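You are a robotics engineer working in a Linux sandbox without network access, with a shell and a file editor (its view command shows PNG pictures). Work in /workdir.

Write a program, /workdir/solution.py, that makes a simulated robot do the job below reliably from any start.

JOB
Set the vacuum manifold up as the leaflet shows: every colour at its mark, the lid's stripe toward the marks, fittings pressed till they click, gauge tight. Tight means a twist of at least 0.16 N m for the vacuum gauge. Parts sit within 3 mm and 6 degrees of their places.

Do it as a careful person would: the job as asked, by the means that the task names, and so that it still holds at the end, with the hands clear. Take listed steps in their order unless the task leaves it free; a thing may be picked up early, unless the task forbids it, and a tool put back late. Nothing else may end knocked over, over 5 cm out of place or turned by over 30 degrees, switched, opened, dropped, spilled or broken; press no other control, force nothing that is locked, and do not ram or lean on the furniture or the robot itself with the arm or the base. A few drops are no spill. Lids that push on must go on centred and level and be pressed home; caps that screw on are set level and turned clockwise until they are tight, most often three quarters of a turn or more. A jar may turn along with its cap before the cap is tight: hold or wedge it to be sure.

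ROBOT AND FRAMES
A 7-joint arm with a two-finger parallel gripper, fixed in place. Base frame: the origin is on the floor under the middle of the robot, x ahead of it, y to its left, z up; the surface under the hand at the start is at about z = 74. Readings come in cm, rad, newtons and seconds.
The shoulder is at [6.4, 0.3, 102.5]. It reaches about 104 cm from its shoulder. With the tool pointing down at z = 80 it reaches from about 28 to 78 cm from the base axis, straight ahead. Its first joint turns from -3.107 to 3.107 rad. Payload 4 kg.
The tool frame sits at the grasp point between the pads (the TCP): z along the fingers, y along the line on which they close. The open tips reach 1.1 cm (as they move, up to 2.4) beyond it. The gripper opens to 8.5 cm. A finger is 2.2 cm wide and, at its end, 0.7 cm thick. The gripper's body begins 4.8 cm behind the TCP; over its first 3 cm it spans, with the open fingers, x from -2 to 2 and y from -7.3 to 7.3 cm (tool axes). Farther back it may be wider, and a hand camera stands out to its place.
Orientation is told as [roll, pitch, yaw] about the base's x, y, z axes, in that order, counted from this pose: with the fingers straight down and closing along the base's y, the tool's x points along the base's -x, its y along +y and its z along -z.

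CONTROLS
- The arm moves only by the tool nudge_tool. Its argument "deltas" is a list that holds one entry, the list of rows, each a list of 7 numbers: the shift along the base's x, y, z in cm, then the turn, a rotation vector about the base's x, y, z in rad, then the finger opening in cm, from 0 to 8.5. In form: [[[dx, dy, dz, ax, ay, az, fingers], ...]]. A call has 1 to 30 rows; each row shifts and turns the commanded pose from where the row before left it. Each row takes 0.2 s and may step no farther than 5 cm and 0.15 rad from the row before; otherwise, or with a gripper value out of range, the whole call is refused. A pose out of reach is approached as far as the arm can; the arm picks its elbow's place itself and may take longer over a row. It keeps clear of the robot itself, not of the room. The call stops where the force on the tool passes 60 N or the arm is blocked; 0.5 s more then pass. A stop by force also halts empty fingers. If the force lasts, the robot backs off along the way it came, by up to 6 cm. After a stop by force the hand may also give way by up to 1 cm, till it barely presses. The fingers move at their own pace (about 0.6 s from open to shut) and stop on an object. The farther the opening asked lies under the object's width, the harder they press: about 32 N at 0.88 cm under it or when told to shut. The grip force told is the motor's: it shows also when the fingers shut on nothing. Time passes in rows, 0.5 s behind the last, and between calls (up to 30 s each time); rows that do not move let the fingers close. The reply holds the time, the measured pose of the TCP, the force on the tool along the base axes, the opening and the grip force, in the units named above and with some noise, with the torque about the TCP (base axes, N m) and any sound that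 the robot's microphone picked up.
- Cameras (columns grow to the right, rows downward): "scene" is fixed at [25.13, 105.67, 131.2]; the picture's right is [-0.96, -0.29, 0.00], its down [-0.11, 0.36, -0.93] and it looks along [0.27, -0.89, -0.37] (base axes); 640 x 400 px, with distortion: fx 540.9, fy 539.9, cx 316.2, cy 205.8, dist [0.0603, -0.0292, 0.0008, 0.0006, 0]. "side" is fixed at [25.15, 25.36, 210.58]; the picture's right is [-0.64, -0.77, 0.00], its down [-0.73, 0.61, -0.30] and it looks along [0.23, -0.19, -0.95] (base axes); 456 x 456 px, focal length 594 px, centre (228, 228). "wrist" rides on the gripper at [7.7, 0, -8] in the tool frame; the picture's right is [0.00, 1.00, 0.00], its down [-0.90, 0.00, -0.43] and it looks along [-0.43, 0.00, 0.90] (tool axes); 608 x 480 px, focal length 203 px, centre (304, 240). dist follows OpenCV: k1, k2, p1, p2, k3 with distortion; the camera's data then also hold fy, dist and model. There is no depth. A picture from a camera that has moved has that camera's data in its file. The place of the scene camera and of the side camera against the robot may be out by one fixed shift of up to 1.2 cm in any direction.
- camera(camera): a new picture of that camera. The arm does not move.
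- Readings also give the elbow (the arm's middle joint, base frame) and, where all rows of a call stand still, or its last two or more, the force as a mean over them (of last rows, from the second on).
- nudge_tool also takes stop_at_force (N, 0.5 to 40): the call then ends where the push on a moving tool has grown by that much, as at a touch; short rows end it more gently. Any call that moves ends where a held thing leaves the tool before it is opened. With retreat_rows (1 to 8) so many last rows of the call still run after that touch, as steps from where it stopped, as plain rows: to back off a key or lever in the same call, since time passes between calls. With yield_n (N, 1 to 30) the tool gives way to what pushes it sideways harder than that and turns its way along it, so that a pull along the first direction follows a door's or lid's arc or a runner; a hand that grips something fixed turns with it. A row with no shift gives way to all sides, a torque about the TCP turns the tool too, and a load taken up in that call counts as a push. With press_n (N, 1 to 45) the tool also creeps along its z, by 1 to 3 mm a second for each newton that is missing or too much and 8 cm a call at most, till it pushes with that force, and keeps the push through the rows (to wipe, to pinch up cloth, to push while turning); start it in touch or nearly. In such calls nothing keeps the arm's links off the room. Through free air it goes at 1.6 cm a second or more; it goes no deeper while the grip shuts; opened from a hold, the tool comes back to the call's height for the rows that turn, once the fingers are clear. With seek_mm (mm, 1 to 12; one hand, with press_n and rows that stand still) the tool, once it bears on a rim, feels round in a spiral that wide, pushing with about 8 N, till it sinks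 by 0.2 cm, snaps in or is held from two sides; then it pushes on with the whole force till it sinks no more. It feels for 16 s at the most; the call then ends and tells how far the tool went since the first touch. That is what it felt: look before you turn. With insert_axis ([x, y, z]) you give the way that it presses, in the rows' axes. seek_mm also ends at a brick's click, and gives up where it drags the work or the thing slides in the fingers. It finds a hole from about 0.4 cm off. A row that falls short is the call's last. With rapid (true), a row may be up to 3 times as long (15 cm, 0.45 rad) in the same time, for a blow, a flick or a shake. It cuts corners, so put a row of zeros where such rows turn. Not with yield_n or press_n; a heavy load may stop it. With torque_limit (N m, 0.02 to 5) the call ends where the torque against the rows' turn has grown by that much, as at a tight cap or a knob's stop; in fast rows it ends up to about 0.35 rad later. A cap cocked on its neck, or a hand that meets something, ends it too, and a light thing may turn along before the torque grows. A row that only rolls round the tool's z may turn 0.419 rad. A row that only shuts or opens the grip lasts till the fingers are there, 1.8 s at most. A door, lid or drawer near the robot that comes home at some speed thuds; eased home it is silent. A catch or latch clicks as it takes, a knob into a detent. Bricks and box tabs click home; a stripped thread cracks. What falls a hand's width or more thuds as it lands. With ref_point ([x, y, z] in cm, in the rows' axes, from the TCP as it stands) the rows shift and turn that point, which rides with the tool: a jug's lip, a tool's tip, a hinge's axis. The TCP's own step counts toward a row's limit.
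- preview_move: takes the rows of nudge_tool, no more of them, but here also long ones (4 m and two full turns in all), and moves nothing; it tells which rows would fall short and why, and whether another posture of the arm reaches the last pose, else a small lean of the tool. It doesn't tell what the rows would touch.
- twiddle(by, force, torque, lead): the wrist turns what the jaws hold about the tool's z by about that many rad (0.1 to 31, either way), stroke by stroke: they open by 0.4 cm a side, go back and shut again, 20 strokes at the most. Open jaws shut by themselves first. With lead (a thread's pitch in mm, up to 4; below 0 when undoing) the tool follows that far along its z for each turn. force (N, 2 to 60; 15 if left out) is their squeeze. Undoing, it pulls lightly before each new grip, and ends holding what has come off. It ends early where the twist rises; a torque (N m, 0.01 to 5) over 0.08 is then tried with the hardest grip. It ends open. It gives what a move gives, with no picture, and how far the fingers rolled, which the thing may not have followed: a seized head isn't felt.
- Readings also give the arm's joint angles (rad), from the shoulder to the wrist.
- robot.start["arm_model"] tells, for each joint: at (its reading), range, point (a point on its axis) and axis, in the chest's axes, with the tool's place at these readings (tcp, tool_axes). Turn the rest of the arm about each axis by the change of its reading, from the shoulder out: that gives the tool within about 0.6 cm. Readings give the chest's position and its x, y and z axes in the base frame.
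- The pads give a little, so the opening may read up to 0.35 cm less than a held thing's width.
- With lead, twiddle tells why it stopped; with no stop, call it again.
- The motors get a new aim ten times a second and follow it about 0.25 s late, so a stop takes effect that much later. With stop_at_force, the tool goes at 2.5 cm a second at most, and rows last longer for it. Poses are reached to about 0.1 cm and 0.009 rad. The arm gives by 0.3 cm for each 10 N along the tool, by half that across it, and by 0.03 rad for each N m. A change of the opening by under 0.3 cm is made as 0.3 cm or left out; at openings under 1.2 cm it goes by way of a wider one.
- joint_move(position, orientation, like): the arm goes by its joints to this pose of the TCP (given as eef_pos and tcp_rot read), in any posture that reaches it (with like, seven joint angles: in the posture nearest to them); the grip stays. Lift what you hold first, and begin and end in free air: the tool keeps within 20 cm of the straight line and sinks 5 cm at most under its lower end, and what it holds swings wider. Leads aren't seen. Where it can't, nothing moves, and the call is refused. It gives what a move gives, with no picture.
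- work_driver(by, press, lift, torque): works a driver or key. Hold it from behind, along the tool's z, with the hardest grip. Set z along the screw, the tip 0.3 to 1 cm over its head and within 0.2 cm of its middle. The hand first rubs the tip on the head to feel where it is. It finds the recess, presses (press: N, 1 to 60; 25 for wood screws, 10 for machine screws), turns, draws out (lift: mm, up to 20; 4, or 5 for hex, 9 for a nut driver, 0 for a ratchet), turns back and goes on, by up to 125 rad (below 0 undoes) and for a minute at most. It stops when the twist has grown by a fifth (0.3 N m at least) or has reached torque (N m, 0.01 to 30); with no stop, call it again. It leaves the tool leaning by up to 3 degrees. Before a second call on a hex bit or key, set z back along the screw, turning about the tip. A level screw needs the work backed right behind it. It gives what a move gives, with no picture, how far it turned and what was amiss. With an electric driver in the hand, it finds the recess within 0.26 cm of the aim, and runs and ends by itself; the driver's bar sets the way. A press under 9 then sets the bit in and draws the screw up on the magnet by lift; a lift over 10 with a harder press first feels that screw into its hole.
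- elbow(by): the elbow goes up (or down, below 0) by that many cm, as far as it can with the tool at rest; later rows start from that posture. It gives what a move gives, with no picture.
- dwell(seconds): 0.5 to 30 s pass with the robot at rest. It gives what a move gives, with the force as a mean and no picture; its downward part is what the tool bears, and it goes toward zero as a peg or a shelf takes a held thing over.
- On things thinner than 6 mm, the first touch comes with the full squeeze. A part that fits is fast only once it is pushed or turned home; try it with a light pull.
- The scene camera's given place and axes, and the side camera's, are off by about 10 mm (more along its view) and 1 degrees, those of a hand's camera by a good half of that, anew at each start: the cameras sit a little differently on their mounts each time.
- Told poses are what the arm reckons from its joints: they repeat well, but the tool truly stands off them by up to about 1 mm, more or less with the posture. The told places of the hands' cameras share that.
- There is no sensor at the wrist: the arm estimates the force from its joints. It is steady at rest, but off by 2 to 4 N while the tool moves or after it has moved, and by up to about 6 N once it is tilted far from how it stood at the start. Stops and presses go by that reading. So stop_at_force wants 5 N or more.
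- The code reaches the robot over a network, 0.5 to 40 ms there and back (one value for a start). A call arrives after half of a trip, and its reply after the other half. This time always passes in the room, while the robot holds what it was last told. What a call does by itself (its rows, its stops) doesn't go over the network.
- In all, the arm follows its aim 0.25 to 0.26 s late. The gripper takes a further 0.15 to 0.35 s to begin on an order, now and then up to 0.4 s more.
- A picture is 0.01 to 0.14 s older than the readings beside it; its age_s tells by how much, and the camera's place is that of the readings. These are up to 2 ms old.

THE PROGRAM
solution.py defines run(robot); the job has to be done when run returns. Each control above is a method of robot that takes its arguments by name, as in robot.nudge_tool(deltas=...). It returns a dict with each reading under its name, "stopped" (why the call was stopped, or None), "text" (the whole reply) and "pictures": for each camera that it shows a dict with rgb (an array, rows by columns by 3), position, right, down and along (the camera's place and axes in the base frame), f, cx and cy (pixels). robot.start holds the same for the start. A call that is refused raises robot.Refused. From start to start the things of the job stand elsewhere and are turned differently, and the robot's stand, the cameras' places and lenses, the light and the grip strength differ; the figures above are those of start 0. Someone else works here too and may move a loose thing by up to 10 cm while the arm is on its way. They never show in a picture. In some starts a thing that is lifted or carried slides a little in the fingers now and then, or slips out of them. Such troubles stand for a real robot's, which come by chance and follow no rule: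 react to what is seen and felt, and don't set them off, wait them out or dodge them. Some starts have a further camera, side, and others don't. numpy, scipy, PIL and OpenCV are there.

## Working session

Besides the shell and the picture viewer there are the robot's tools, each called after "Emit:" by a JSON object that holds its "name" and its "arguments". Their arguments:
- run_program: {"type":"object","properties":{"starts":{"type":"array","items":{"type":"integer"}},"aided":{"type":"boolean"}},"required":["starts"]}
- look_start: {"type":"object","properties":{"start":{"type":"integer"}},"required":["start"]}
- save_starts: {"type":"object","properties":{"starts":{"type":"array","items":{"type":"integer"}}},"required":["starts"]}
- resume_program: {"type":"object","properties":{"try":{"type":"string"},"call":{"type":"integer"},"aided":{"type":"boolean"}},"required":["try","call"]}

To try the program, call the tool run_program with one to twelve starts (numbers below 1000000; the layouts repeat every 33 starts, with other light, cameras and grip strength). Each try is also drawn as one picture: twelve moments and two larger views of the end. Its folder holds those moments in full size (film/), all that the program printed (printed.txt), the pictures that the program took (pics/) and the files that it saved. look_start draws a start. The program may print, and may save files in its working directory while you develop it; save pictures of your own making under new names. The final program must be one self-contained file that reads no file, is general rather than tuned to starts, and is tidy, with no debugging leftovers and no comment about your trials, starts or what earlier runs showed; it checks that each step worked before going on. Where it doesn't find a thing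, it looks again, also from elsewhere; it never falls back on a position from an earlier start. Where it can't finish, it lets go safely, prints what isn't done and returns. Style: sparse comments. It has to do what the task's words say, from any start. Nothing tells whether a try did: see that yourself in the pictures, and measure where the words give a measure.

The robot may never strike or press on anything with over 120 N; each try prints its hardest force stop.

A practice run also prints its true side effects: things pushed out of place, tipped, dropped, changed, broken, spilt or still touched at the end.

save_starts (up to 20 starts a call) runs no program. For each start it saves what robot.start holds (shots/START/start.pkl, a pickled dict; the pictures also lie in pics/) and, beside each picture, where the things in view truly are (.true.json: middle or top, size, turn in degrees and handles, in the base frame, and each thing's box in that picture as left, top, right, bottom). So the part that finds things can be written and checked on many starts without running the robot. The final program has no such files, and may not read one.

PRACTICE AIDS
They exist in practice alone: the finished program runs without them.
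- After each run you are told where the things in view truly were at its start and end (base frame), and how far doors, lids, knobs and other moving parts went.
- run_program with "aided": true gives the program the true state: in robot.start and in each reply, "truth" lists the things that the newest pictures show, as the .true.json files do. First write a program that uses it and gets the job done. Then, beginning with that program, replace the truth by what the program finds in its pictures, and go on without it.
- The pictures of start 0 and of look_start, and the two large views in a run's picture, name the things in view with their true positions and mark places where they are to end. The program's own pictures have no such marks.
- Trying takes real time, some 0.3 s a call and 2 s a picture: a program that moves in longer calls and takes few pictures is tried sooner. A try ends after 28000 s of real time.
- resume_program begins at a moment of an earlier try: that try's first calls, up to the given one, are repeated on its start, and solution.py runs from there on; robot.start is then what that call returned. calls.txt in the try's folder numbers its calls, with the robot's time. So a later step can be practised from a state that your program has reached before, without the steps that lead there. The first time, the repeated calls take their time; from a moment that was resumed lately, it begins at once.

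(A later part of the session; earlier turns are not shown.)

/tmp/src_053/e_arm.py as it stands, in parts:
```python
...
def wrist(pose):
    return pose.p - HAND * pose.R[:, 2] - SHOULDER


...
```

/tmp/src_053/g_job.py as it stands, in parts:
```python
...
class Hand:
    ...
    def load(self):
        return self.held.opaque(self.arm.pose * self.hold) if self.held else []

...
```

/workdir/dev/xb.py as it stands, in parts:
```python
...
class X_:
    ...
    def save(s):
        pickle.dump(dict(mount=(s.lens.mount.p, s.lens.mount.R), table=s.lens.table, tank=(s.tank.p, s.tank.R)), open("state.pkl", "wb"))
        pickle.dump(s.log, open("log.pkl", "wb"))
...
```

Emit:
{"name": "run_program", "arguments": {"starts": [5001,6998,7003,7011,7018,7026,7028]}}

```text
start 5001: the program ran to its end; ended at 2256 s after 1298 calls; force stops 0; side effects: none; picture: runs/053_start5001/film.png
truly, at the start (base frame, cm): manifold tank middle [64.7, 0.0, 79.1], turned -86.0 degrees; collection rack middle [76.2, -31.4, 78.7], turned 177.0 degrees; manifold lid middle [57.0, -32.4, 76.4], turned -93.0 degrees; red collection tube middle [66.7, 34.7, 79.2], turned -90.0 degrees; yellow collection tube middle [66.7, 22.1, 79.2], turned -90.0 degrees; green collection tube middle [66.7, 30.5, 79.2], turned -90.0 degrees; blue collection tube middle [66.7, 38.9, 79.2], turned -90.0 degrees; purple collection tube middle [66.7, 26.3, 79.2], turned -90.0 degrees; red stopcock middle [40.6, 26.1, 74.5], turned -164.0 degrees; red filter column middle [44.3, 33.6, 75.5], turned 105.0 degrees; yellow stopcock middle [52.9, 34.6, 75.7], turned 131.0 degrees; yellow filter column middle [61.4, 27.3, 75.9], turned -168.0 degrees; green stopcock middle [44.3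, 24.2, 75.0], turned -21.0 degrees; green filter column middle [53.3, 29.9, 75.9], turned 21.0 degrees; blanking plug middle [43.1, -16.5, 74.6], turned 8.0 degrees; blue stopcock middle [56.2, 23.5, 75.7], turned 6.0 degrees
truly, at the end (base frame, cm): manifold tank middle [64.8, 0.0, 79.1], turned -86.0 degrees; collection rack middle [64.8, 3.2, 79.3], turned 94.0 degrees; manifold lid middle [64.8, 3.1, 84.9], turned -86.0 degrees; red collection tube middle [64.2, 11.5, 79.5], turned 50.0 degrees; yellow collection tube middle [64.4, 8.2, 79.5], turned -116.0 degrees; green collection tube middle [64.7, 5.0, 79.5], turned -176.0 degrees; blue collection tube middle [65.2, -1.7, 79.5], turned -56.0 degrees; purple collection tube middle [65.5, -4.9, 79.5], turned 140.0 degrees; red stopcock middle [63.8, 11.4, 87.1], turned -87.0 degrees; red filter column middle [64.1, 11.4, 91.4], turned -4.0 degrees; yellow stopcock middle [64.1, 8.1, 87.1], turned -86.0 degrees; yellow filter column middle [64.4, 8.1, 91.4], turned 51.0 degrees; green stopcock middle [64.3, 4.8, 87.1], turned -85.0 degrees; green filter column middle [64.6, 4.8, 91.4], turned 134.0 degrees; blanking plug middle [64.9, 1.5, 86.7], turned 136.0 degrees; blue stopcock middle [64.8, -1.8, 87.1], turned -86.0 degrees
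The manifold is set up.

start 6998: the program ran to its end; ended at 1838 s after 1103 calls; force stops 0; side effects: none; picture: runs/053_start6998/film.png
truly, at the start (base frame, cm): manifold tank middle [60.8, 5.9, 79.1], turned -102.0 degrees; collection rack middle [65.9, -32.9, 78.9], turned 3.0 degrees; manifold lid middle [54.8, -24.7, 76.4], turned 3.0 degrees; red collection tube middle [61.7, 39.7, 79.2], turned -90.0 degrees; yellow collection tube middle [61.7, 27.1, 79.2], turned -90.0 degrees; green collection tube middle [61.7, 35.5, 79.2], turned -90.0 degrees; blue collection tube middle [61.7, 43.9, 79.2], turned -90.0 degrees; purple collection tube middle [61.7, 31.3, 79.2], turned -90.0 degrees; red stopcock middle [39.0, 39.8, 74.5], turned 179.0 degrees; red filter column middle [49.8, 39.2, 75.9], turned -32.0 degrees; yellow stopcock middle [56.4, 32.9, 75.8], turned -40.0 degrees; yellow filter column middle [53.7, 43.9, 78.9], turned -90.0 degrees; green stopcock middle [48.7, 45.3, 75.6], turned 66.0 degrees; green filter column middle [35.9, 31.1, 74.8], turned -3.0 degrees; blanking plug middle [48.0, -0.8, 74.6], turned 38.0 degrees; blue stopcock middle [48.6, 30.5, 75.6], turned 93.0 degrees
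truly, at the end (base frame, cm): manifold tank middle [60.8, 5.9, 79.1], turned -102.0 degrees; collection rack middle [61.9, 8.9, 79.3], turned -102.0 degrees; manifold lid middle [61.8, 8.9, 84.9], turned -102.0 degrees; red collection tube middle [63.7, 16.9, 79.5], turned 78.0 degrees; yellow collection tube middle [63.0, 13.8, 79.5], turned 108.0 degrees; green collection tube middle [62.3, 10.4, 79.5], turned 168.0 degrees; blue collection tube middle [60.9, 4.0, 79.5], turned 78.0 degrees; purple collection tube middle [60.2, 0.9, 79.5], turned -147.0 degrees; red stopcock middle [63.3, 17.0, 87.1], turned -103.0 degrees; red filter column middle [63.6, 17.0, 91.4], turned 66.0 degrees; yellow stopcock middle [62.6, 13.8, 87.1], turned -103.0 degrees; yellow filter column middle [62.9, 13.7, 91.4], turned 48.0 degrees; green stopcock middle [61.9, 10.6, 87.1], turned -103.0 degrees; green filter column middle [62.2, 10.5, 91.4], turned 37.0 degrees; blanking plug middle [61.5, 7.3, 86.7], turned 168.0 degrees; blue stopcock middle [60.5, 4.1, 87.1], turned -104.0 degrees
The manifold is set up.

start 7003: the program ran to its end; ended at 2127 s after 1297 calls; force stops 0; side effects: none; picture: runs/053_start7003/film.png
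truly, at the start (base frame, cm): manifold tank middle [63.6, 0.6, 79.1], turned -84.0 degrees; collection rack middle [71.4, -31.2, 79.0], turned -92.0 degrees; manifold lid middle [60.0, -32.4, 76.4], turned -101.0 degrees; red collection tube middle [66.7, 34.7, 79.2], turned -90.0 degrees; yellow collection tube middle [66.7, 22.1, 79.2], turned -90.0 degrees; green collection tube middle [66.7, 30.5, 79.2], turned -90.0 degrees; blue collection tube middle [66.7, 38.9, 79.2], turned -90.0 degrees; purple collection tube middle [66.7, 26.3, 79.2], turned -90.0 degrees; red stopcock middle [50.4, 22.1, 77.1], turned -90.0 degrees; red filter column middle [63.3, 37.8, 75.9], turned -29.0 degrees; yellow stopcock middle [40.5, 30.9, 74.5], turned 169.0 degrees; yellow filter column middle [47.7, 37.4, 75.9], turned -9.0 degrees; green stopcock middle [46.7, 24.0, 75.6], turned 163.0 degrees; green filter column middle [63.2, 24.3, 75.9], turned -164.0 degrees; blanking plug middle [52.3, -22.3, 75.7], turned -100.0 degrees; blue stopcock middle [62.5, 30.0, 75.6], turned -47.0 degrees
truly, at the end (base frame, cm): manifold tank middle [63.6, 0.6, 79.1], turned -84.0 degrees; collection rack middle [63.7, 3.8, 79.3], turned -85.0 degrees; manifold lid middle [63.6, 3.7, 84.9], turned -85.0 degrees; red collection tube middle [62.9, 11.9, 79.5], turned 140.0 degrees; yellow collection tube middle [63.3, 8.7, 79.5], turned 66.0 degrees; green collection tube middle [63.6, 5.4, 79.5], turned -174.0 degrees; blue collection tube middle [64.2, -1.2, 79.5], turned -54.0 degrees; purple collection tube middle [64.5, -4.4, 79.5], turned -40.0 degrees; red stopcock middle [62.6, 11.9, 87.1], turned -84.0 degrees; red filter column middle [62.8, 12.0, 91.4], turned -83.0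 degrees; yellow stopcock middle [62.9, 8.6, 87.1], turned -85.0 degrees; yellow filter column middle [63.2, 8.7, 91.4], turned 80.0 degrees; green stopcock middle [63.2, 5.4, 87.1], turned -85.0 degrees; green filter column middle [63.5, 5.4, 91.4], turned 68.0 degrees; blanking plug middle [63.8, 2.1, 86.7], turned 172.0 degrees; blue stopcock middle [63.8, -1.2, 87.1], turned -85.0 degrees
The manifold is set up.

start 7011: the program ran to its end; ended at 1738 s after 1075 calls; force stops 0; side effects: none; picture: runs/053_start7011/film.png
truly, at the start (base frame, cm): manifold tank middle [73.0, -15.0, 79.1], turned -98.0 degrees; collection rack middle [87.8, -49.8, 78.7], turned -137.0 degrees; manifold lid middle [69.6, -49.6, 76.4], turned -84.0 degrees; red collection tube middle [76.7, 19.7, 79.2], turned -90.0 degrees; yellow collection tube middle [76.7, 7.1, 79.2], turned -90.0 degrees; green collection tube middle [76.7, 15.5, 79.2], turned -90.0 degrees; blue collection tube middle [76.7, 23.9, 79.2], turned -90.0 degrees; purple collection tube middle [76.7, 11.3, 79.2], turned -90.0 degrees; red stopcock middle [51.0, 12.0, 74.5], turned -159.0 degrees; red filter column middle [64.8, 21.5, 75.9], turned -135.0 degrees; yellow stopcock middle [57.0, 21.6, 75.6], turned -46.0 degrees; yellow filter column middle [56.1, 7.1, 75.9], turned -46.0 degrees; green stopcock middle [60.4, 23.9, 77.1], turned -90.0 degrees; green filter column middle [72.2, 22.8, 75.9], turned 159.0 degrees; blanking plug middle [59.4, -22.2, 74.6], turned -36.0 degrees; blue stopcock middle [58.7, 14.8, 75.7], turned 0.0 degrees
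truly, at the end (base frame, cm): manifold tank middle [73.0, -15.1, 79.1], turned -98.0 degrees; collection rack middle [73.9, -12.0, 79.3], turned -98.0 degrees; manifold lid middle [73.7, -12.0, 84.9], turned -98.0 degrees; red collection tube middle [75.1, -3.9, 79.5], turned -68.0 degrees; yellow collection tube middle [74.7, -7.0, 79.5], turned 7.0 degrees; green collection tube middle [74.2, -10.4, 79.5], turned 37.0 degrees; blue collection tube middle [73.1, -16.9, 79.5], turned -83.0 degrees; purple collection tube middle [72.8, -20.2, 79.5], turned -83.0 degrees; red stopcock middle [74.6, -3.8, 87.1], turned -99.0 degrees; red filter column middle [74.9, -3.8, 91.4], turned -165.0 degrees; yellow stopcock middle [74.1, -7.0, 87.1], turned -98.0 degrees; yellow filter column middle [74.4, -7.1, 91.4], turned 113.0 degrees; green stopcock middle [73.7, -10.3, 87.1], turned -99.0 degrees; green filter column middle [74.0, -10.3, 91.4], turned 52.0 degrees; blanking plug middle [73.5, -13.6, 86.7], turned -153.0 degrees; blue stopcock middle [72.7, -16.8, 87.1], turned -99.0 degrees
The manifold is set up.

start 7018: the program ran to its end; ended at 2423 s after 1535 calls; force stops 0; side effects: column purple on the floor; picture: runs/053_start7018/film.png
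truly, at the start (base frame, cm): manifold tank middle [63.5, -5.7, 79.1], turned -88.0 degrees; collection rack middle [77.3, -42.9, 78.8], turned -172.0 degrees; manifold lid middle [60.8, -38.5, 76.4], turned -88.0 degrees; red collection tube middle [66.7, 29.7, 79.2], turned -90.0 degrees; yellow collection tube middle [66.7, 17.1, 79.2], turned -90.0 degrees; green collection tube middle [66.7, 25.5, 79.2], turned -90.0 degrees; blue collection tube middle [66.7, 33.9, 79.2], turned -90.0 degrees; purple collection tube middle [66.7, 21.3, 79.2], turned -90.0 degrees; red stopcock middle [53.3, 19.9, 75.6], turned 164.0 degrees; red filter column middle [61.4, 24.9, 75.9], turned 176.0 degrees; yellow stopcock middle [60.5, 38.2, 74.6], turned 123.0 degrees; yellow filter column middle [55.1, 27.0, 75.9], turned -176.0 degrees; green stopcock middle [44.6, 20.0, 74.5], turned -5.0 degrees; green filter column middle [58.7, 21.3, 78.9], turned -90.0 degrees; blanking plug middle [42.2, -16.2, 74.6], turned -111.0 degrees; blue stopcock middle [57.2, 39.4, 74.5], turned 47.0 degrees
truly, at the end (base frame, cm): manifold tank middle [63.5, -5.7, 79.1], turned -89.0 degrees; collection rack middle [63.8, -2.5, 79.3], turned -89.0 degrees; manifold lid middle [63.6, -2.5, 84.9], turned -89.0 degrees; red collection tube middle [63.7, 5.8, 79.5], turned 92.0 degrees; yellow collection tube middle [63.7, 2.5, 79.5], turned -58.0 degrees; green collection tube middle [63.8, -0.9, 79.5], turned -178.0 degrees; blue collection tube middle [64.0, -7.5, 79.5], turned 92.0 degrees; purple collection tube middle [64.1, -10.7, 79.5], turned -134.0 degrees; red stopcock middle [63.1, 5.8, 87.1], turned -89.0 degrees; red filter column middle [63.4, 5.8, 91.4], turned -146.0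 degrees; yellow stopcock middle [63.2, 2.5, 87.1], turned -87.0 degrees; yellow filter column middle [63.5, 2.5, 91.4], turned -75.0 degrees; green stopcock middle [63.3, -0.8, 87.1], turned -90.0 degrees; green filter column middle [63.6, -0.8, 91.4], turned 91.0 degrees; blanking plug middle [63.7, -4.1, 86.7], turned -113.0 degrees; blue stopcock middle [63.5, -7.4, 87.1], turned -89.0 degrees
Not done: purple column

start 7026: the program ran to its end; ended at 2044 s after 1198 calls; force stops 0; side effects: none; picture: runs/053_start7026/film.png
truly, at the start (base frame, cm): manifold tank middle [61.9, -5.6, 79.1], turned -96.0 degrees; collection rack middle [66.2, -40.8, 79.0], turned -126.0 degrees; manifold lid middle [53.6, -38.3, 76.4], turned -93.0 degrees; red collection tube middle [60.5, 30.3, 79.2], turned -85.0 degrees; yellow collection tube middle [61.5, 17.8, 79.2], turned -85.0 degrees; green collection tube middle [60.8, 26.2, 79.2], turned -85.0 degrees; blue collection tube middle [60.1, 34.5, 79.2], turned -85.0 degrees; purple collection tube middle [61.2, 22.0, 79.2], turned -85.0 degrees; red stopcock middle [50.8, 20.9, 75.7], turned 5.0 degrees; red filter column middle [48.8, 33.5, 75.9], turned 172.0 degrees; yellow stopcock middle [39.3, 31.2, 75.6], turned 78.0 degrees; yellow filter column middle [46.7, 35.2, 75.8], turned 166.0 degrees; green stopcock middle [55.4, 32.4, 75.6], turned 119.0 degrees; green filter column middle [41.9, 35.5, 75.8], turned 149.0 degrees; blanking plug middle [49.0, -29.0, 75.7], turned -100.0 degrees; blue stopcock middle [38.5, 26.3, 74.5], turned -175.0 degrees
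truly, at the end (base frame, cm): manifold tank middle [61.9, -5.6, 79.1], turned -96.0 degrees; collection rack middle [62.5, -2.4, 79.3], turned -96.0 degrees; manifold lid middle [62.5, -2.5, 84.9], turned -96.0 degrees; red collection tube middle [63.4, 5.8, 79.5], turned -51.0 degrees; yellow collection tube middle [63.1, 2.5, 79.5], turned 54.0 degrees; green collection tube middle [62.8, -0.8, 79.5], turned 174.0 degrees; blue collection tube middle [61.9, -7.3, 79.5], turned 84.0 degrees; purple collection tube middle [61.6, -10.6, 79.5], turned 129.0 degrees; red stopcock middle [63.1, 5.7, 87.1], turned -97.0 degrees; red filter column middle [63.4, 5.7, 91.4], turned 37.0 degrees; yellow stopcock middle [62.8, 2.4, 87.1], turned -97.0 degrees; yellow filter column middle [63.1, 2.4, 91.4], turned 13.0 degrees; green stopcock middle [62.4, -0.8, 87.1], turned -97.0 degrees; green filter column middle [62.7, -0.9, 91.4], turned 55.0 degrees; blanking plug middle [62.3, -4.2, 86.7], turned 121.0 degrees; blue stopcock middle [61.7, -7.4, 87.1], turned -96.0 degrees
The manifold is set up.

start 7028: the program ran to its end; ended at 2014 s after 1239 calls; force stops 0; side effects: none; picture: runs/053_start7028/film.png
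truly, at the start (base frame, cm): manifold tank middle [68.0, -15.1, 79.1], turned -87.0 degrees; collection rack middle [80.6, -48.2, 78.7], turned -19.0 degrees; manifold lid middle [62.1, -50.4, 76.4], turned -86.0 degrees; red collection tube middle [71.7, 19.7, 79.2], turned -90.0 degrees; yellow collection tube middle [71.7, 7.1, 79.2], turned -90.0 degrees; green collection tube middle [71.7, 15.5, 79.2], turned -90.0 degrees; blue collection tube middle [71.7, 23.9, 79.2], turned -90.0 degrees; purple collection tube middle [71.7, 11.3, 79.2], turned -90.0 degrees; red stopcock middle [51.7, 10.8, 75.6], turned -179.0 degrees; red filter column middle [61.1, 6.9, 75.9], turned 5.0 degrees; yellow stopcock middle [52.6, 16.8, 75.6], turned 88.0 degrees; yellow filter column middle [63.9, 29.1, 74.8], turned 96.0 degrees; green stopcock middle [47.8, 19.6, 74.6], turned 64.0 degrees; green filter column middle [59.4, 21.9, 75.9], turned 151.0 degrees; blanking plug middle [59.2, -22.4, 74.6], turned -89.0 degrees; blue stopcock middle [59.4, 25.9, 75.6], turned 149.0 degrees
truly, at the end (base frame, cm): manifold tank middle [67.9, -15.2, 79.1], turned -88.0 degrees; collection rack middle [68.3, -12.0, 79.3], turned 92.0 degrees; manifold lid middle [68.0, -11.9, 84.9], turned -88.0 degrees; red collection tube middle [68.0, -3.7, 79.5], turned 92.0 degrees; yellow collection tube middle [68.1, -7.0, 79.5], turned -58.0 degrees; green collection tube middle [68.2, -10.3, 79.5], turned -178.0 degrees; blue collection tube middle [68.4, -16.9, 79.5], turned 107.0 degrees; purple collection tube middle [68.5, -20.3, 79.5], turned 47.0 degrees; red stopcock middle [67.4, -3.7, 87.1], turned -88.0 degrees; red filter column middle [67.7, -3.7, 91.4], turned 91.0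 degrees; yellow stopcock middle [67.6, -7.0, 87.1], turned -88.0 degrees; yellow filter column middle [67.9, -7.0, 91.4], turned 75.0 degrees; green stopcock middle [67.7, -10.3, 87.1], turned -88.0 degrees; green filter column middle [68.0, -10.3, 91.4], turned -63.0 degrees; blanking plug middle [68.1, -13.6, 86.7], turned -180.0 degrees; blue stopcock middle [67.9, -16.9, 87.1], turned -88.0 degrees
The manifold is set up.
```

```bash
cd /workdir; python3 - <<'E'
import json,glob,os,re
import numpy as np
d='/workdir/runs/053_start7018'
fs=sorted(glob.glob(d+'/pics/*wrist.json'),key=lambda f:int(os.path.basename(f).split('_')[0]))
for f in fs:
    n=int(os.path.basename(f).split('_')[0]); j=json.load(open(f))
    if n>1080 and n<1420: print(n,*np.round(j['position']).astype(int).tolist(),sep=' ',end=' | ')
E
```

```text
1081 71 20 95 | 1083 60 40 95 | 1085 60 12 95 | 1087 37 28 94 | 1089 46 21 94 | 1091 48 33 94 | 1093 61 41 103 | 1095 62 20 103 | 1101 55 2 110 | 1103 58 -20 103 | 1105 67 -42 104 | 1108 47 20 95 | 1110 55 32 95 | 1112 55 19 95 | 1114 63 19 95 | 1116 63 30 95 | 1118 70 32 98 | 1120 70 20 98 | 1122 60 40 95 | 1124 59 12 95 | 1128 61 22 88 | 1130 59 30 88 | 1134 54 26 89 | 1150 54 46 87 | 1152 46 44 87 | 1156 47 43 90 | 1163 47 43 90 | 1166 49 11 90 | 1168 49 11 88 | 1183 52 21 92 | 1185 55 12 91 | 1189 64 23 95 | 1196 64 23 95 | 1198 67 12 106 | 1217 53 32 88 | 1219 59 26 88 | 1224 46 27 88 | 1240 52 42 87 | 1242 46 48 87 | 1246 46 47 90 | 1253 46 47 90 | 1256 47 18 90 | 1271 55 23 92 | 1273 53 14 91 | 1277 66 17 95 | 1285 66 17 96 | 1287 59 9 106 | 1312 38 22 94 | 1314 50 26 94 | 1316 41 34 94 | 1318 52 37 103 | 1320 54 16 103 | 1322 46 -3 103 | 1324 54 -26 103 | 1326 59 -47 103 | 1328 47 31 95 | 1330 55 19 95 | 1332 55 32 95 | 1334 63 32 95 | 1336 63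 20 95 | 1338 70 31 95 | 1340 70 19 95 | 1342 59 39 95 | 1344 60 11 98 | 1346 45 21 94 | 1348 48 32 94 | 1350 36 29 94 | 1353 58 35 103 | 1355 60 14 103 | 1357 52 -5 103 | 1359 60 -27 103 | 1361 64 -46 103 | 1363 46 19 95 | 1365 54 31 95 | 1367 54 19 95 | 1369 62 21 95 | 1371 62 30 95 | 1373 70 31 95 | 1375 70 19 95 | 1377 59 39 95 | 1379 59 11 98 | 1381 50 25 94 | 1383 42 34 95 | 1385 38 22 95 | 1387 56 42 103 | 1389 58 21 103 | 1391 50 2 103 | 1393 58 -20 103 | 1395 62 -42 103 | 1397 46 31 95 | 1399 54 19 95 | 1401 54 31 95 | 1403 62 32 95 | 1405 62 20 95 | 1407 70 31 98 | 1409 70 19 98 | 1411 59 39 95 | 1413 59 11 95 | 1415 48 32 94 | 1417 36 29 94 | 1419 44 20 94 | 
```

View /workdir/runs/053_start7018/film.png

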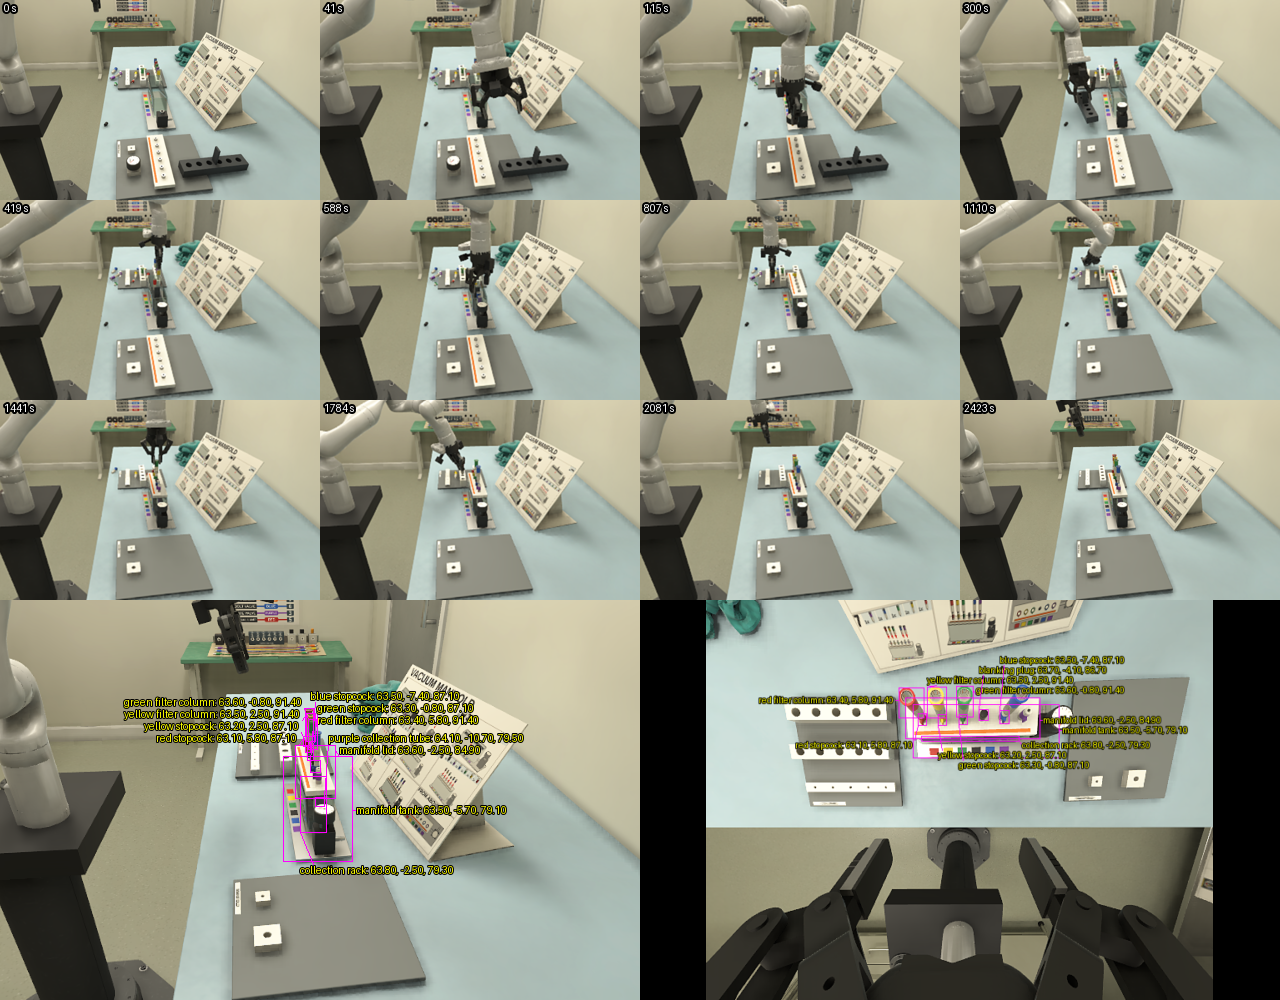

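```bash
cd /workdir; cmp solution.py /tmp/final_053.py && echo same; wc -l solution.py; ls runs | tail -12; cat runs/053_start7018/printed.txt; ls runs/053_start7018/pics | grep png | head -100
```

```text
same
2622 solution.py
052_start5004
052_start5006
052_start5007
052_start5010
052_start5012
053_start5001
053_start6998
053_start7003
053_start7011
053_start7018
053_start7026
053_start7028
Not done: purple column
000_scene.png
000_side.png
000_wrist.png
006_wrist.png
009_wrist.png
011_wrist.png
014_wrist.png
016_wrist.png
019_wrist.png
021_wrist.png
023_wrist.png
026_wrist.png
029_wrist.png
032_wrist.png
034_wrist.png
036_wrist.png
039_wrist.png
041_wrist.png
043_wrist.png
046_wrist.png
048_wrist.png
053_wrist.png
061_wrist.png
065_wrist.png
076_wrist.png
079_wrist.png
084_wrist.png
1014_wrist.png
1016_wrist.png
1018_wrist.png
101_wrist.png
1020_wrist.png
1022_wrist.png
1024_wrist.png
1026_wrist.png
1028_wrist.png
1030_wrist.png
1032_wrist.png
1034_wrist.png
1036_wrist.png
1038_wrist.png
103_wrist.png
1040_wrist.png
1042_wrist.png
1044_wrist.png
1046_wrist.png
1048_wrist.png
1050_wrist.png
1053_wrist.png
1055_wrist.png
1057_wrist.png
1059_wrist.png
1061_wrist.png
1063_wrist.png
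1065_wrist.png
1067_wrist.png
1069_wrist.png
1071_wrist.png
1073_wrist.png
1075_wrist.png
1077_wrist.png
1079_wrist.png
1081_wrist.png
1083_wrist.png
1085_wrist.png
1087_wrist.png
1089_wrist.png
108_wrist.png
1091_wrist.png
1093_wrist.png
1095_wrist.png
1101_wrist.png
1103_wrist.png
1105_wrist.png
1108_wrist.png
1110_wrist.png
1112_wrist.png
1114_wrist.png
1116_wrist.png
1118_wrist.png
1120_wrist.png
1122_wrist.png
1124_wrist.png
1128_wrist.png
1130_wrist.png
1134_wrist.png
1150_wrist.png
1152_wrist.png
1156_wrist.png
115_wrist.png
1163_wrist.png
1166_wrist.png
1168_wrist.png
1183_wrist.png
1185_wrist.png
1189_wrist.png
1196_wrist.png
1198_wrist.png
1217_wrist.png
1219_wrist.png
```

```bash
cd /workdir; cat dev/pm.py; ls runs/053_start7018; ls runs/053_start7018/pics | grep png | sort -n | tr '\n' ' '; head -30 runs/053_start7018/calls.txt; wc -l runs/053_start7018/calls.txt
```

```text
from PIL import Image, ImageDraw
import sys,glob
d=glob.glob('/workdir/runs/%s*'%sys.argv[1])[0]; cols=int(sys.argv[2]); ns=sys.argv[3:]
w,h=520,360
W=Image.new('RGB',(w*cols,h*((len(ns)+cols-1)//cols)))
for k,n in enumerate(ns):
    im=Image.open('%s/pics/%03d_wrist.png'%(d,int(n))).convert('RGB').crop((109,30,499,300)).resize((w,h),Image.LANCZOS)
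    ImageDraw.Draw(im).text((4,4),n,fill=(255,0,0)); W.paste(im,(w*(k%cols),h*(k//cols)))
W.save('/workdir/v/a.png')
calls.txt
film
film.png
pics
printed.txt
solution.py
000_scene.png 000_side.png 000_wrist.png 006_wrist.png 009_wrist.png 011_wrist.png 014_wrist.png 016_wrist.png 019_wrist.png 021_wrist.png 023_wrist.png 026_wrist.png 029_wrist.png 032_wrist.png 034_wrist.png 036_wrist.png 039_wrist.png 041_wrist.png 043_wrist.png 046_wrist.png 048_wrist.png 053_wrist.png 061_wrist.png 065_wrist.png 076_wrist.png 079_wrist.png 084_wrist.png 101_wrist.png 103_wrist.png 108_wrist.png 115_wrist.png 126_wrist.png 128_wrist.png 133_wrist.png 140_wrist.png 142_wrist.png 155_wrist.png 157_wrist.png 160_wrist.png 162_wrist.png 166_wrist.png 174_wrist.png 177_wrist.png 190_wrist.png 192_wrist.png 194_wrist.png 196_wrist.png 201_wrist.png 209_wrist.png 212_wrist.png 214_wrist.png 227_wrist.png 229_wrist.png 231_wrist.png 233_wrist.png 239_wrist.png 246_wrist.png 248_wrist.png 261_wrist.png 263_wrist.png 265_wrist.png 267_wrist.png 271_wrist.png 278_wrist.png 282_wrist.png 294_wrist.png 296_wrist.png 298_wrist.png 300_wrist.png 305_wrist.png 312_wrist.png 314_wrist.png 327_wrist.png 329_wrist.png 332_wrist.png 334_wrist.png 339_wrist.png 347_wrist.png 349_wrist.png 351_wrist.png 363_wrist.png 366_wrist.png 369_wrist.png 371_wrist.png 375_wrist.png 382_wrist.png 384_wrist.png 416_wrist.png 418_wrist.png 422_wrist.png 427_wrist.png 430_wrist.png 435_wrist.png 449_wrist.png 451_wrist.png 456_wrist.png 469_wrist.png 471_wrist.png 476_wrist.png 492_wrist.png 494_wrist.png 498_wrist.png 505_wrist.png 507_wrist.png 509_wrist.png 536_wrist.png 538_wrist.png 543_wrist.png 547_wrist.png 550_wrist.png 555_wrist.png 565_wrist.png 567_wrist.png 571_wrist.png 588_wrist.png 590_wrist.png 594_wrist.png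 601_wrist.png 603_wrist.png 639_wrist.png 641_wrist.png 645_wrist.png 649_wrist.png 652_wrist.png 668_wrist.png 670_wrist.png 674_wrist.png 690_wrist.png 692_wrist.png 696_wrist.png 704_wrist.png 706_wrist.png 725_wrist.png 727_wrist.png 731_wrist.png 735_wrist.png 738_wrist.png 743_wrist.png 754_wrist.png 756_wrist.png 760_wrist.png 776_wrist.png 778_wrist.png 782_wrist.png 789_wrist.png 793_wrist.png 816_wrist.png 818_wrist.png 822_wrist.png 826_wrist.png 829_wrist.png 834_wrist.png 849_wrist.png 851_wrist.png 855_wrist.png 862_wrist.png 864_wrist.png 890_wrist.png 892_wrist.png 896_wrist.png 910_wrist.png 912_wrist.png 916_wrist.png 923_wrist.png 926_wrist.png 946_wrist.png 948_wrist.png 952_wrist.png 959_wrist.png 961_wrist.png 973_wrist.png 975_wrist.png 979_wrist.png 986_wrist.png 989_wrist.png 991_wrist.png 1014_wrist.png 1016_wrist.png 1018_wrist.png 1020_wrist.png 1022_wrist.png 1024_wrist.png 1026_wrist.png 1028_wrist.png 1030_wrist.png 1032_wrist.png 1034_wrist.png 1036_wrist.png 1038_wrist.png 1040_wrist.png 1042_wrist.png 1044_wrist.png 1046_wrist.png 1048_wrist.png 1050_wrist.png 1053_wrist.png 1055_wrist.png 1057_wrist.png 1059_wrist.png 1061_wrist.png 1063_wrist.png 1065_wrist.png 1067_wrist.png 1069_wrist.png 1071_wrist.png 1073_wrist.png 1075_wrist.png 1077_wrist.png 1079_wrist.png 1081_wrist.png 1083_wrist.png 1085_wrist.png 1087_wrist.png 1089_wrist.png 1091_wrist.png 1093_wrist.png 1095_wrist.png 1101_wrist.png 1103_wrist.png 1105_wrist.png 1108_wrist.png 1110_wrist.png 1112_wrist.png 1114_wrist.png 1116_wrist.png 1118_wrist.png 1120_wrist.png 1122_wrist.png 1124_wrist.png 1128_wrist.png 1130_wrist.png 1134_wrist.png 1150_wrist.png 1152_wrist.png 1156_wrist.png 1163_wrist.png 1166_wrist.png 1168_wrist.png 1183_wrist.png 1185_wrist.png 1189_wrist.png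 1196_wrist.png 1198_wrist.png 1217_wrist.png 1219_wrist.png 1224_wrist.png 1240_wrist.png 1242_wrist.png 1246_wrist.png 1253_wrist.png 1256_wrist.png 1271_wrist.png 1273_wrist.png 1277_wrist.png 1285_wrist.png 1287_wrist.png 1312_wrist.png 1314_wrist.png 1316_wrist.png 1318_wrist.png 1320_wrist.png 1322_wrist.png 1324_wrist.png 1326_wrist.png 1328_wrist.png 1330_wrist.png 1332_wrist.png 1334_wrist.png 1336_wrist.png 1338_wrist.png 1340_wrist.png 1342_wrist.png 1344_wrist.png 1346_wrist.png 1348_wrist.png 1350_wrist.png 1353_wrist.png 1355_wrist.png 1357_wrist.png 1359_wrist.png 1361_wrist.png 1363_wrist.png 1365_wrist.png 1367_wrist.png 1369_wrist.png 1371_wrist.png 1373_wrist.png 1375_wrist.png 1377_wrist.png 1379_wrist.png 1381_wrist.png 1383_wrist.png 1385_wrist.png 1387_wrist.png 1389_wrist.png 1391_wrist.png 1393_wrist.png 1395_wrist.png 1397_wrist.png 1399_wrist.png 1401_wrist.png 1403_wrist.png 1405_wrist.png 1407_wrist.png 1409_wrist.png 1411_wrist.png 1413_wrist.png 1415_wrist.png 1417_wrist.png 1419_wrist.png 1421_wrist.png 1423_wrist.png 1425_wrist.png 1427_wrist.png 1429_wrist.png 1432_wrist.png 1434_wrist.png 1436_wrist.png 1438_wrist.png 1440_wrist.png 1442_wrist.png 1444_wrist.png 1446_wrist.png 1448_wrist.png 1452_wrist.png 1454_wrist.png 1456_wrist.png 1458_wrist.png 1460_wrist.png 1462_wrist.png 1464_wrist.png 1466_wrist.png 1468_wrist.png 1470_wrist.png 1472_wrist.png 1474_wrist.png 1476_wrist.png 1478_wrist.png 1480_wrist.png 1482_wrist.png 1484_wrist.png 1486_wrist.png 1488_wrist.png 1490_wrist.png 1492_wrist.png 1494_wrist.png 1496_wrist.png 1498_wrist.png 1500_wrist.png 1502_wrist.png 1504_wrist.png 1506_wrist.png 1508_wrist.png 1510_wrist.png 1512_wrist.png 1514_wrist.png 1516_wrist.png 1518_wrist.png 1521_wrist.png 1523_wrist.png 1525_wrist.png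 1527_wrist.png 1529_wrist.png 1531_wrist.png 1533_wrist.png 1535_wrist.png 1537_wrist.png 1539_wrist.png 1541_wrist.png 1543_wrist.png 1545_wrist.png 1547_wrist.png 1549_wrist.png 1551_wrist.png 1553_wrist.png 1555_wrist.png 1557_wrist.png 1559_wrist.png 1561_wrist.png 1563_wrist.png 1565_wrist.png 1567_wrist.png 1569_wrist.png 1571_wrist.png 1573_wrist.png 1575_wrist.png 1577_wrist.png 1579_wrist.png 1581_wrist.png 1583_wrist.png 1585_wrist.png 1587_wrist.png 1 5.5 s nudge_tool
2 7.3 s joint_move
3 8.2 s nudge_tool
4 9.1 s nudge_tool
5 9.1 s camera
6 12.7 s nudge_tool
7 12.7 s camera
8 14.9 s nudge_tool
9 15.0 s camera
10 19.8 s nudge_tool
11 19.8 s camera
12 22.2 s nudge_tool
13 22.2 s camera
14 29.5 s nudge_tool
15 29.5 s camera
16 31.3 s nudge_tool
17 31.3 s camera
18 33.0 s nudge_tool
19 33.0 s camera
20 34.8 s nudge_tool
21 34.8 s camera
22 41.4 s nudge_tool
23 41.4 s camera
24 53.8 s nudge_tool
25 53.8 s camera
26 57.2 s nudge_tool
27 57.2 s camera
28 58.6 s nudge_tool
29 58.6 s camera
30 59.7 s nudge_tool
1535 runs/053_start7018/calls.txt
```

```bash
cd /workdir; cat dev/rp.py; wc -l src/*
```

```text
from rl import *
class Replay(Job):
    """offline survey on the pictures of a final-build run"""
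    def __init__(s,name):
        s.d=glob.glob(f'/workdir/runs/{name}')[0]
        s.files=sorted(glob.glob(s.d+'/pics/*_wrist.png'),key=lambda f:int(os.path.basename(f).split('_')[0]))
        s.lens,s.scene=Lens(),Scene(); s.held=s.hold=None; s.rounds=0; s.k=1; s.failed=[]; s.margin=.18
        s.arm=Arm.__new__(Arm); s.arm.opening=8.5
        class R: start={'pictures':{'wrist':s.pic(s.files[0])}}
        s.robot=R
    def pic(s,f):
        j=json.load(open(f[:-4]+'.json')); j['rgb']=cv2.imread(f)[:,:,::-1]; return j
    def at(s,n): s.k=[int(os.path.basename(f).split('_')[0]) for f in s.files].index(n)
    def look(s): s.k+=1; return View(s.pic(s.files[s.k-1]),8.5,s.lens)
    def go(s,*a,**k): return True
    def rest(s): pass
    def peer(s,*a): return s.look()
    def show(s,c=None):
        for t in s.scene.things:
            if c is None or t.colour in c: print('  ',t.name,t.pose and t.centre.round(1),t.pose and t.pose.R[:,2].round(2))
    88 src/a_head.py
   110 src/b_const.py
   301 src/c_vision.py
   398 src/d_models.py
   196 src/e_arm.py
   521 src/f_find.py
   473 src/g_job.py
   570 src/h_steps.py
     9 src/z_main.py
  2666 total
```

```bash
cd /workdir; python3 - <<'E'
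import json,glob,os
fs=sorted(glob.glob('runs/053_start7018/pics/*_wrist.json'),key=lambda f:int(os.path.basename(f).split('_')[0]))
for f in fs:
    n=int(os.path.basename(f).split('_')[0])
    if n>1100: break
    j=json.load(open(f)); p=j['position']
    if p[1]>12 and p[0]<58: print(n,[round(x) for x in p],end='; ')
E
python3 dev/pm.py 053_start7018 3 946 948 952 959 961 973 975 979 986 989 991 1014
```

```text
0 [31, 24, 119]; 19 [57, 38, 103]; 34 [46, 32, 95]; 36 [55, 20, 95]; 39 [55, 32, 95]; 469 [49, 20, 89]; 471 [58, 20, 88]; 565 [40, 20, 87]; 567 [48, 20, 87]; 571 [37, 20, 88]; 668 [53, 37, 87]; 670 [54, 44, 86]; 674 [55, 46, 88]; 690 [48, 50, 87]; 692 [54, 46, 87]; 696 [51, 44, 91]; 704 [51, 44, 91]; 754 [43, 33, 88]; 756 [46, 27, 88]; 760 [51, 37, 89]; 776 [46, 50, 87]; 778 [52, 46, 87]; 782 [49, 44, 91]; 789 [49, 44, 91]; 946 [43, 34, 87]; 948 [45, 42, 87]; 952 [47, 48, 83]; 959 [47, 48, 82]; 961 [55, 19, 96]; 973 [53, 14, 91]; 1014 [41, 31, 87]; 1016 [41, 24, 87]; 1018 [47, 33, 94]; 1020 [36, 28, 94]; 1022 [46, 21, 94]; 1024 [54, 41, 103]; 1026 [56, 20, 103]; 1034 [47, 20, 95]; 1036 [55, 32, 95]; 1038 [55, 20, 95]; 1053 [40, 34, 94]; 1055 [39, 22, 94]; 1057 [50, 27, 94]; 1059 [58, 32, 103]; 1069 [47, 32, 95]; 1071 [55, 20, 95]; 1073 [55, 32, 95]; 1087 [37, 28, 94]; 1089 [46, 21, 94]; 1091 [48, 33, 94]; 
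```

View /workdir/v/a.png

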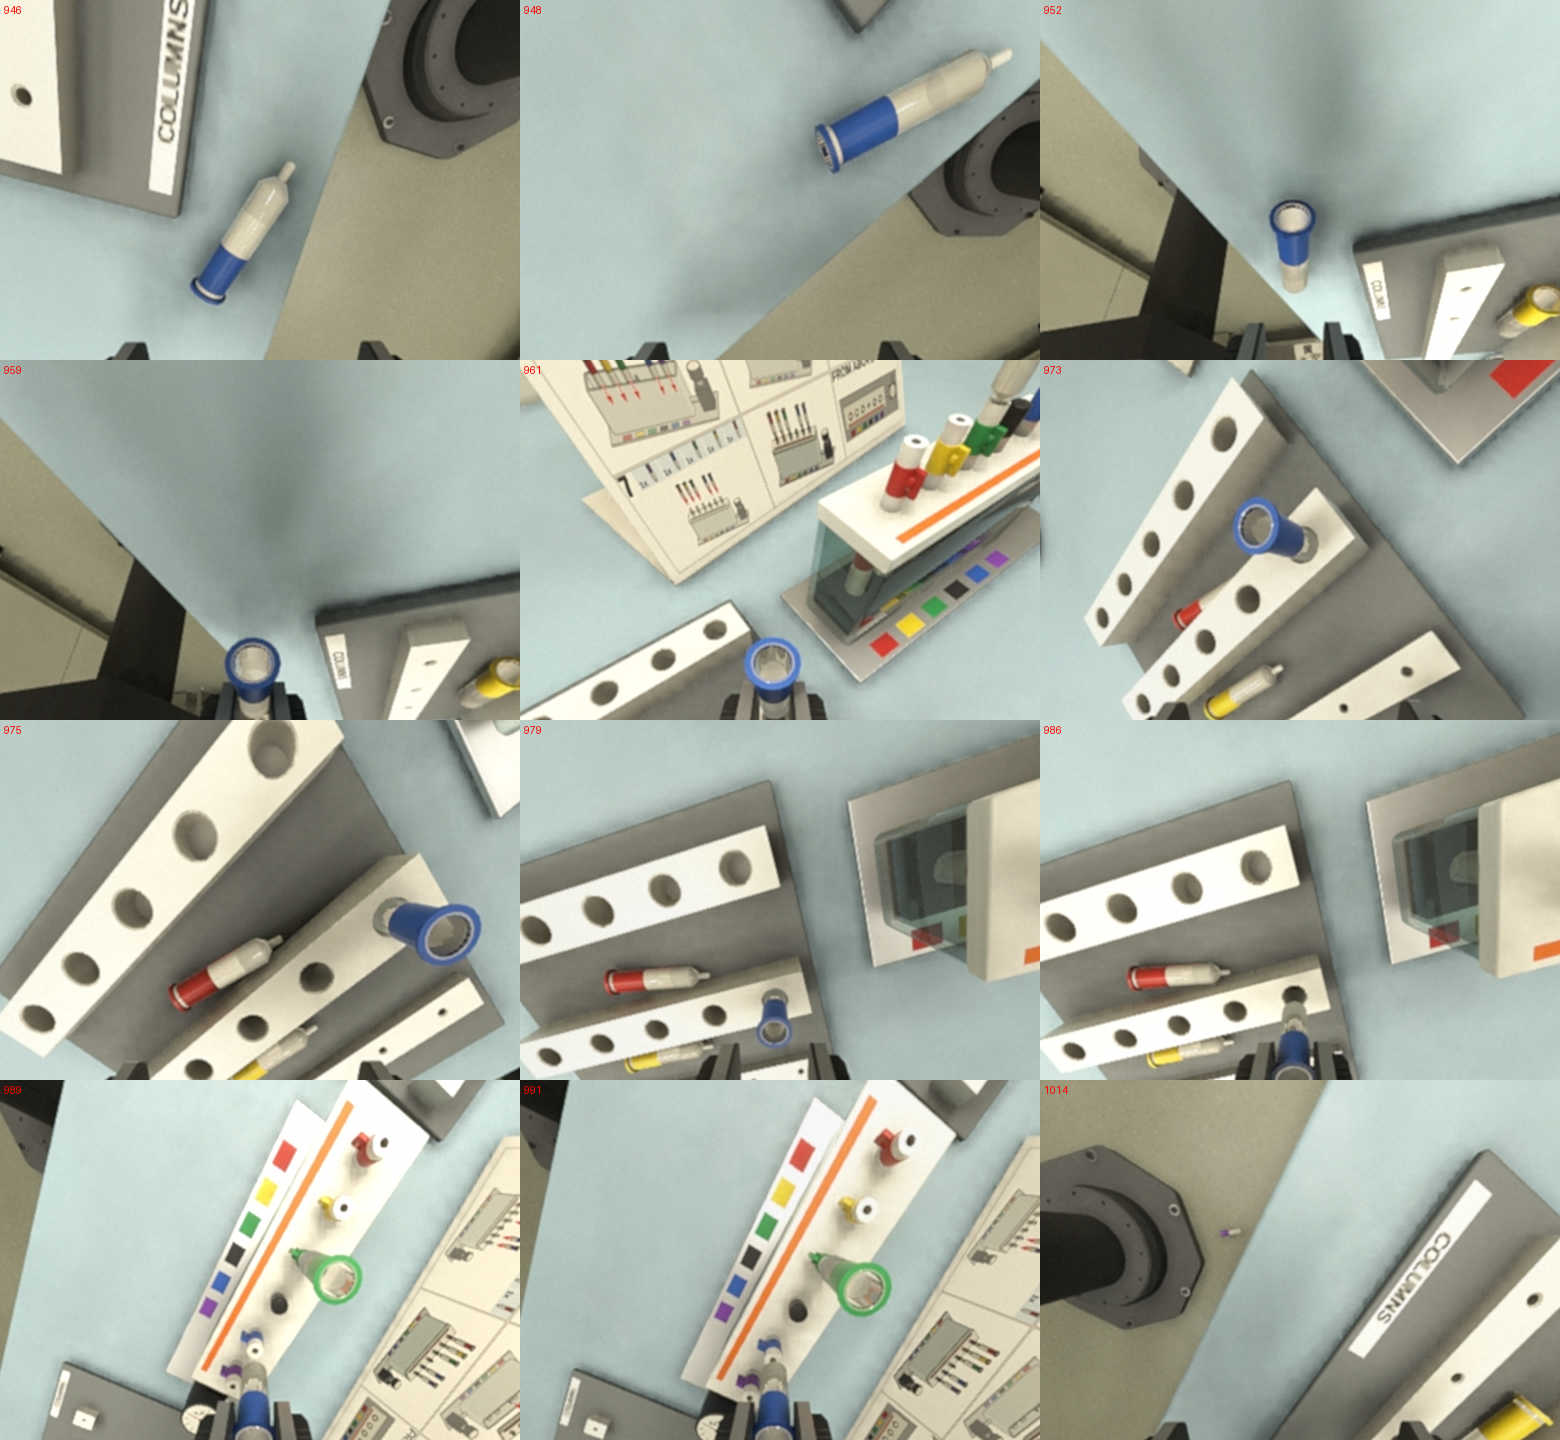

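```bash
cd /workdir; python3 - <<'E'
from PIL import Image, ImageDraw
d='runs/053_start7018/pics/'
ns=[0,19,34,36,39,469,565,571,668,690,754,756]
w,h=456,360
W=Image.new('RGB',(w*4,h*3))
for k,n in enumerate(ns):
    im=Image.open(d+'%03d_wrist.png'%n).convert('RGB').resize((w,h),Image.LANCZOS)
    ImageDraw.Draw(im).text((4,4),str(n),fill=(255,0,0)); W.paste(im,(w*(k%4),h*(k//4)))
W.save('v/a.png')
E
```

```text
(no output)
```

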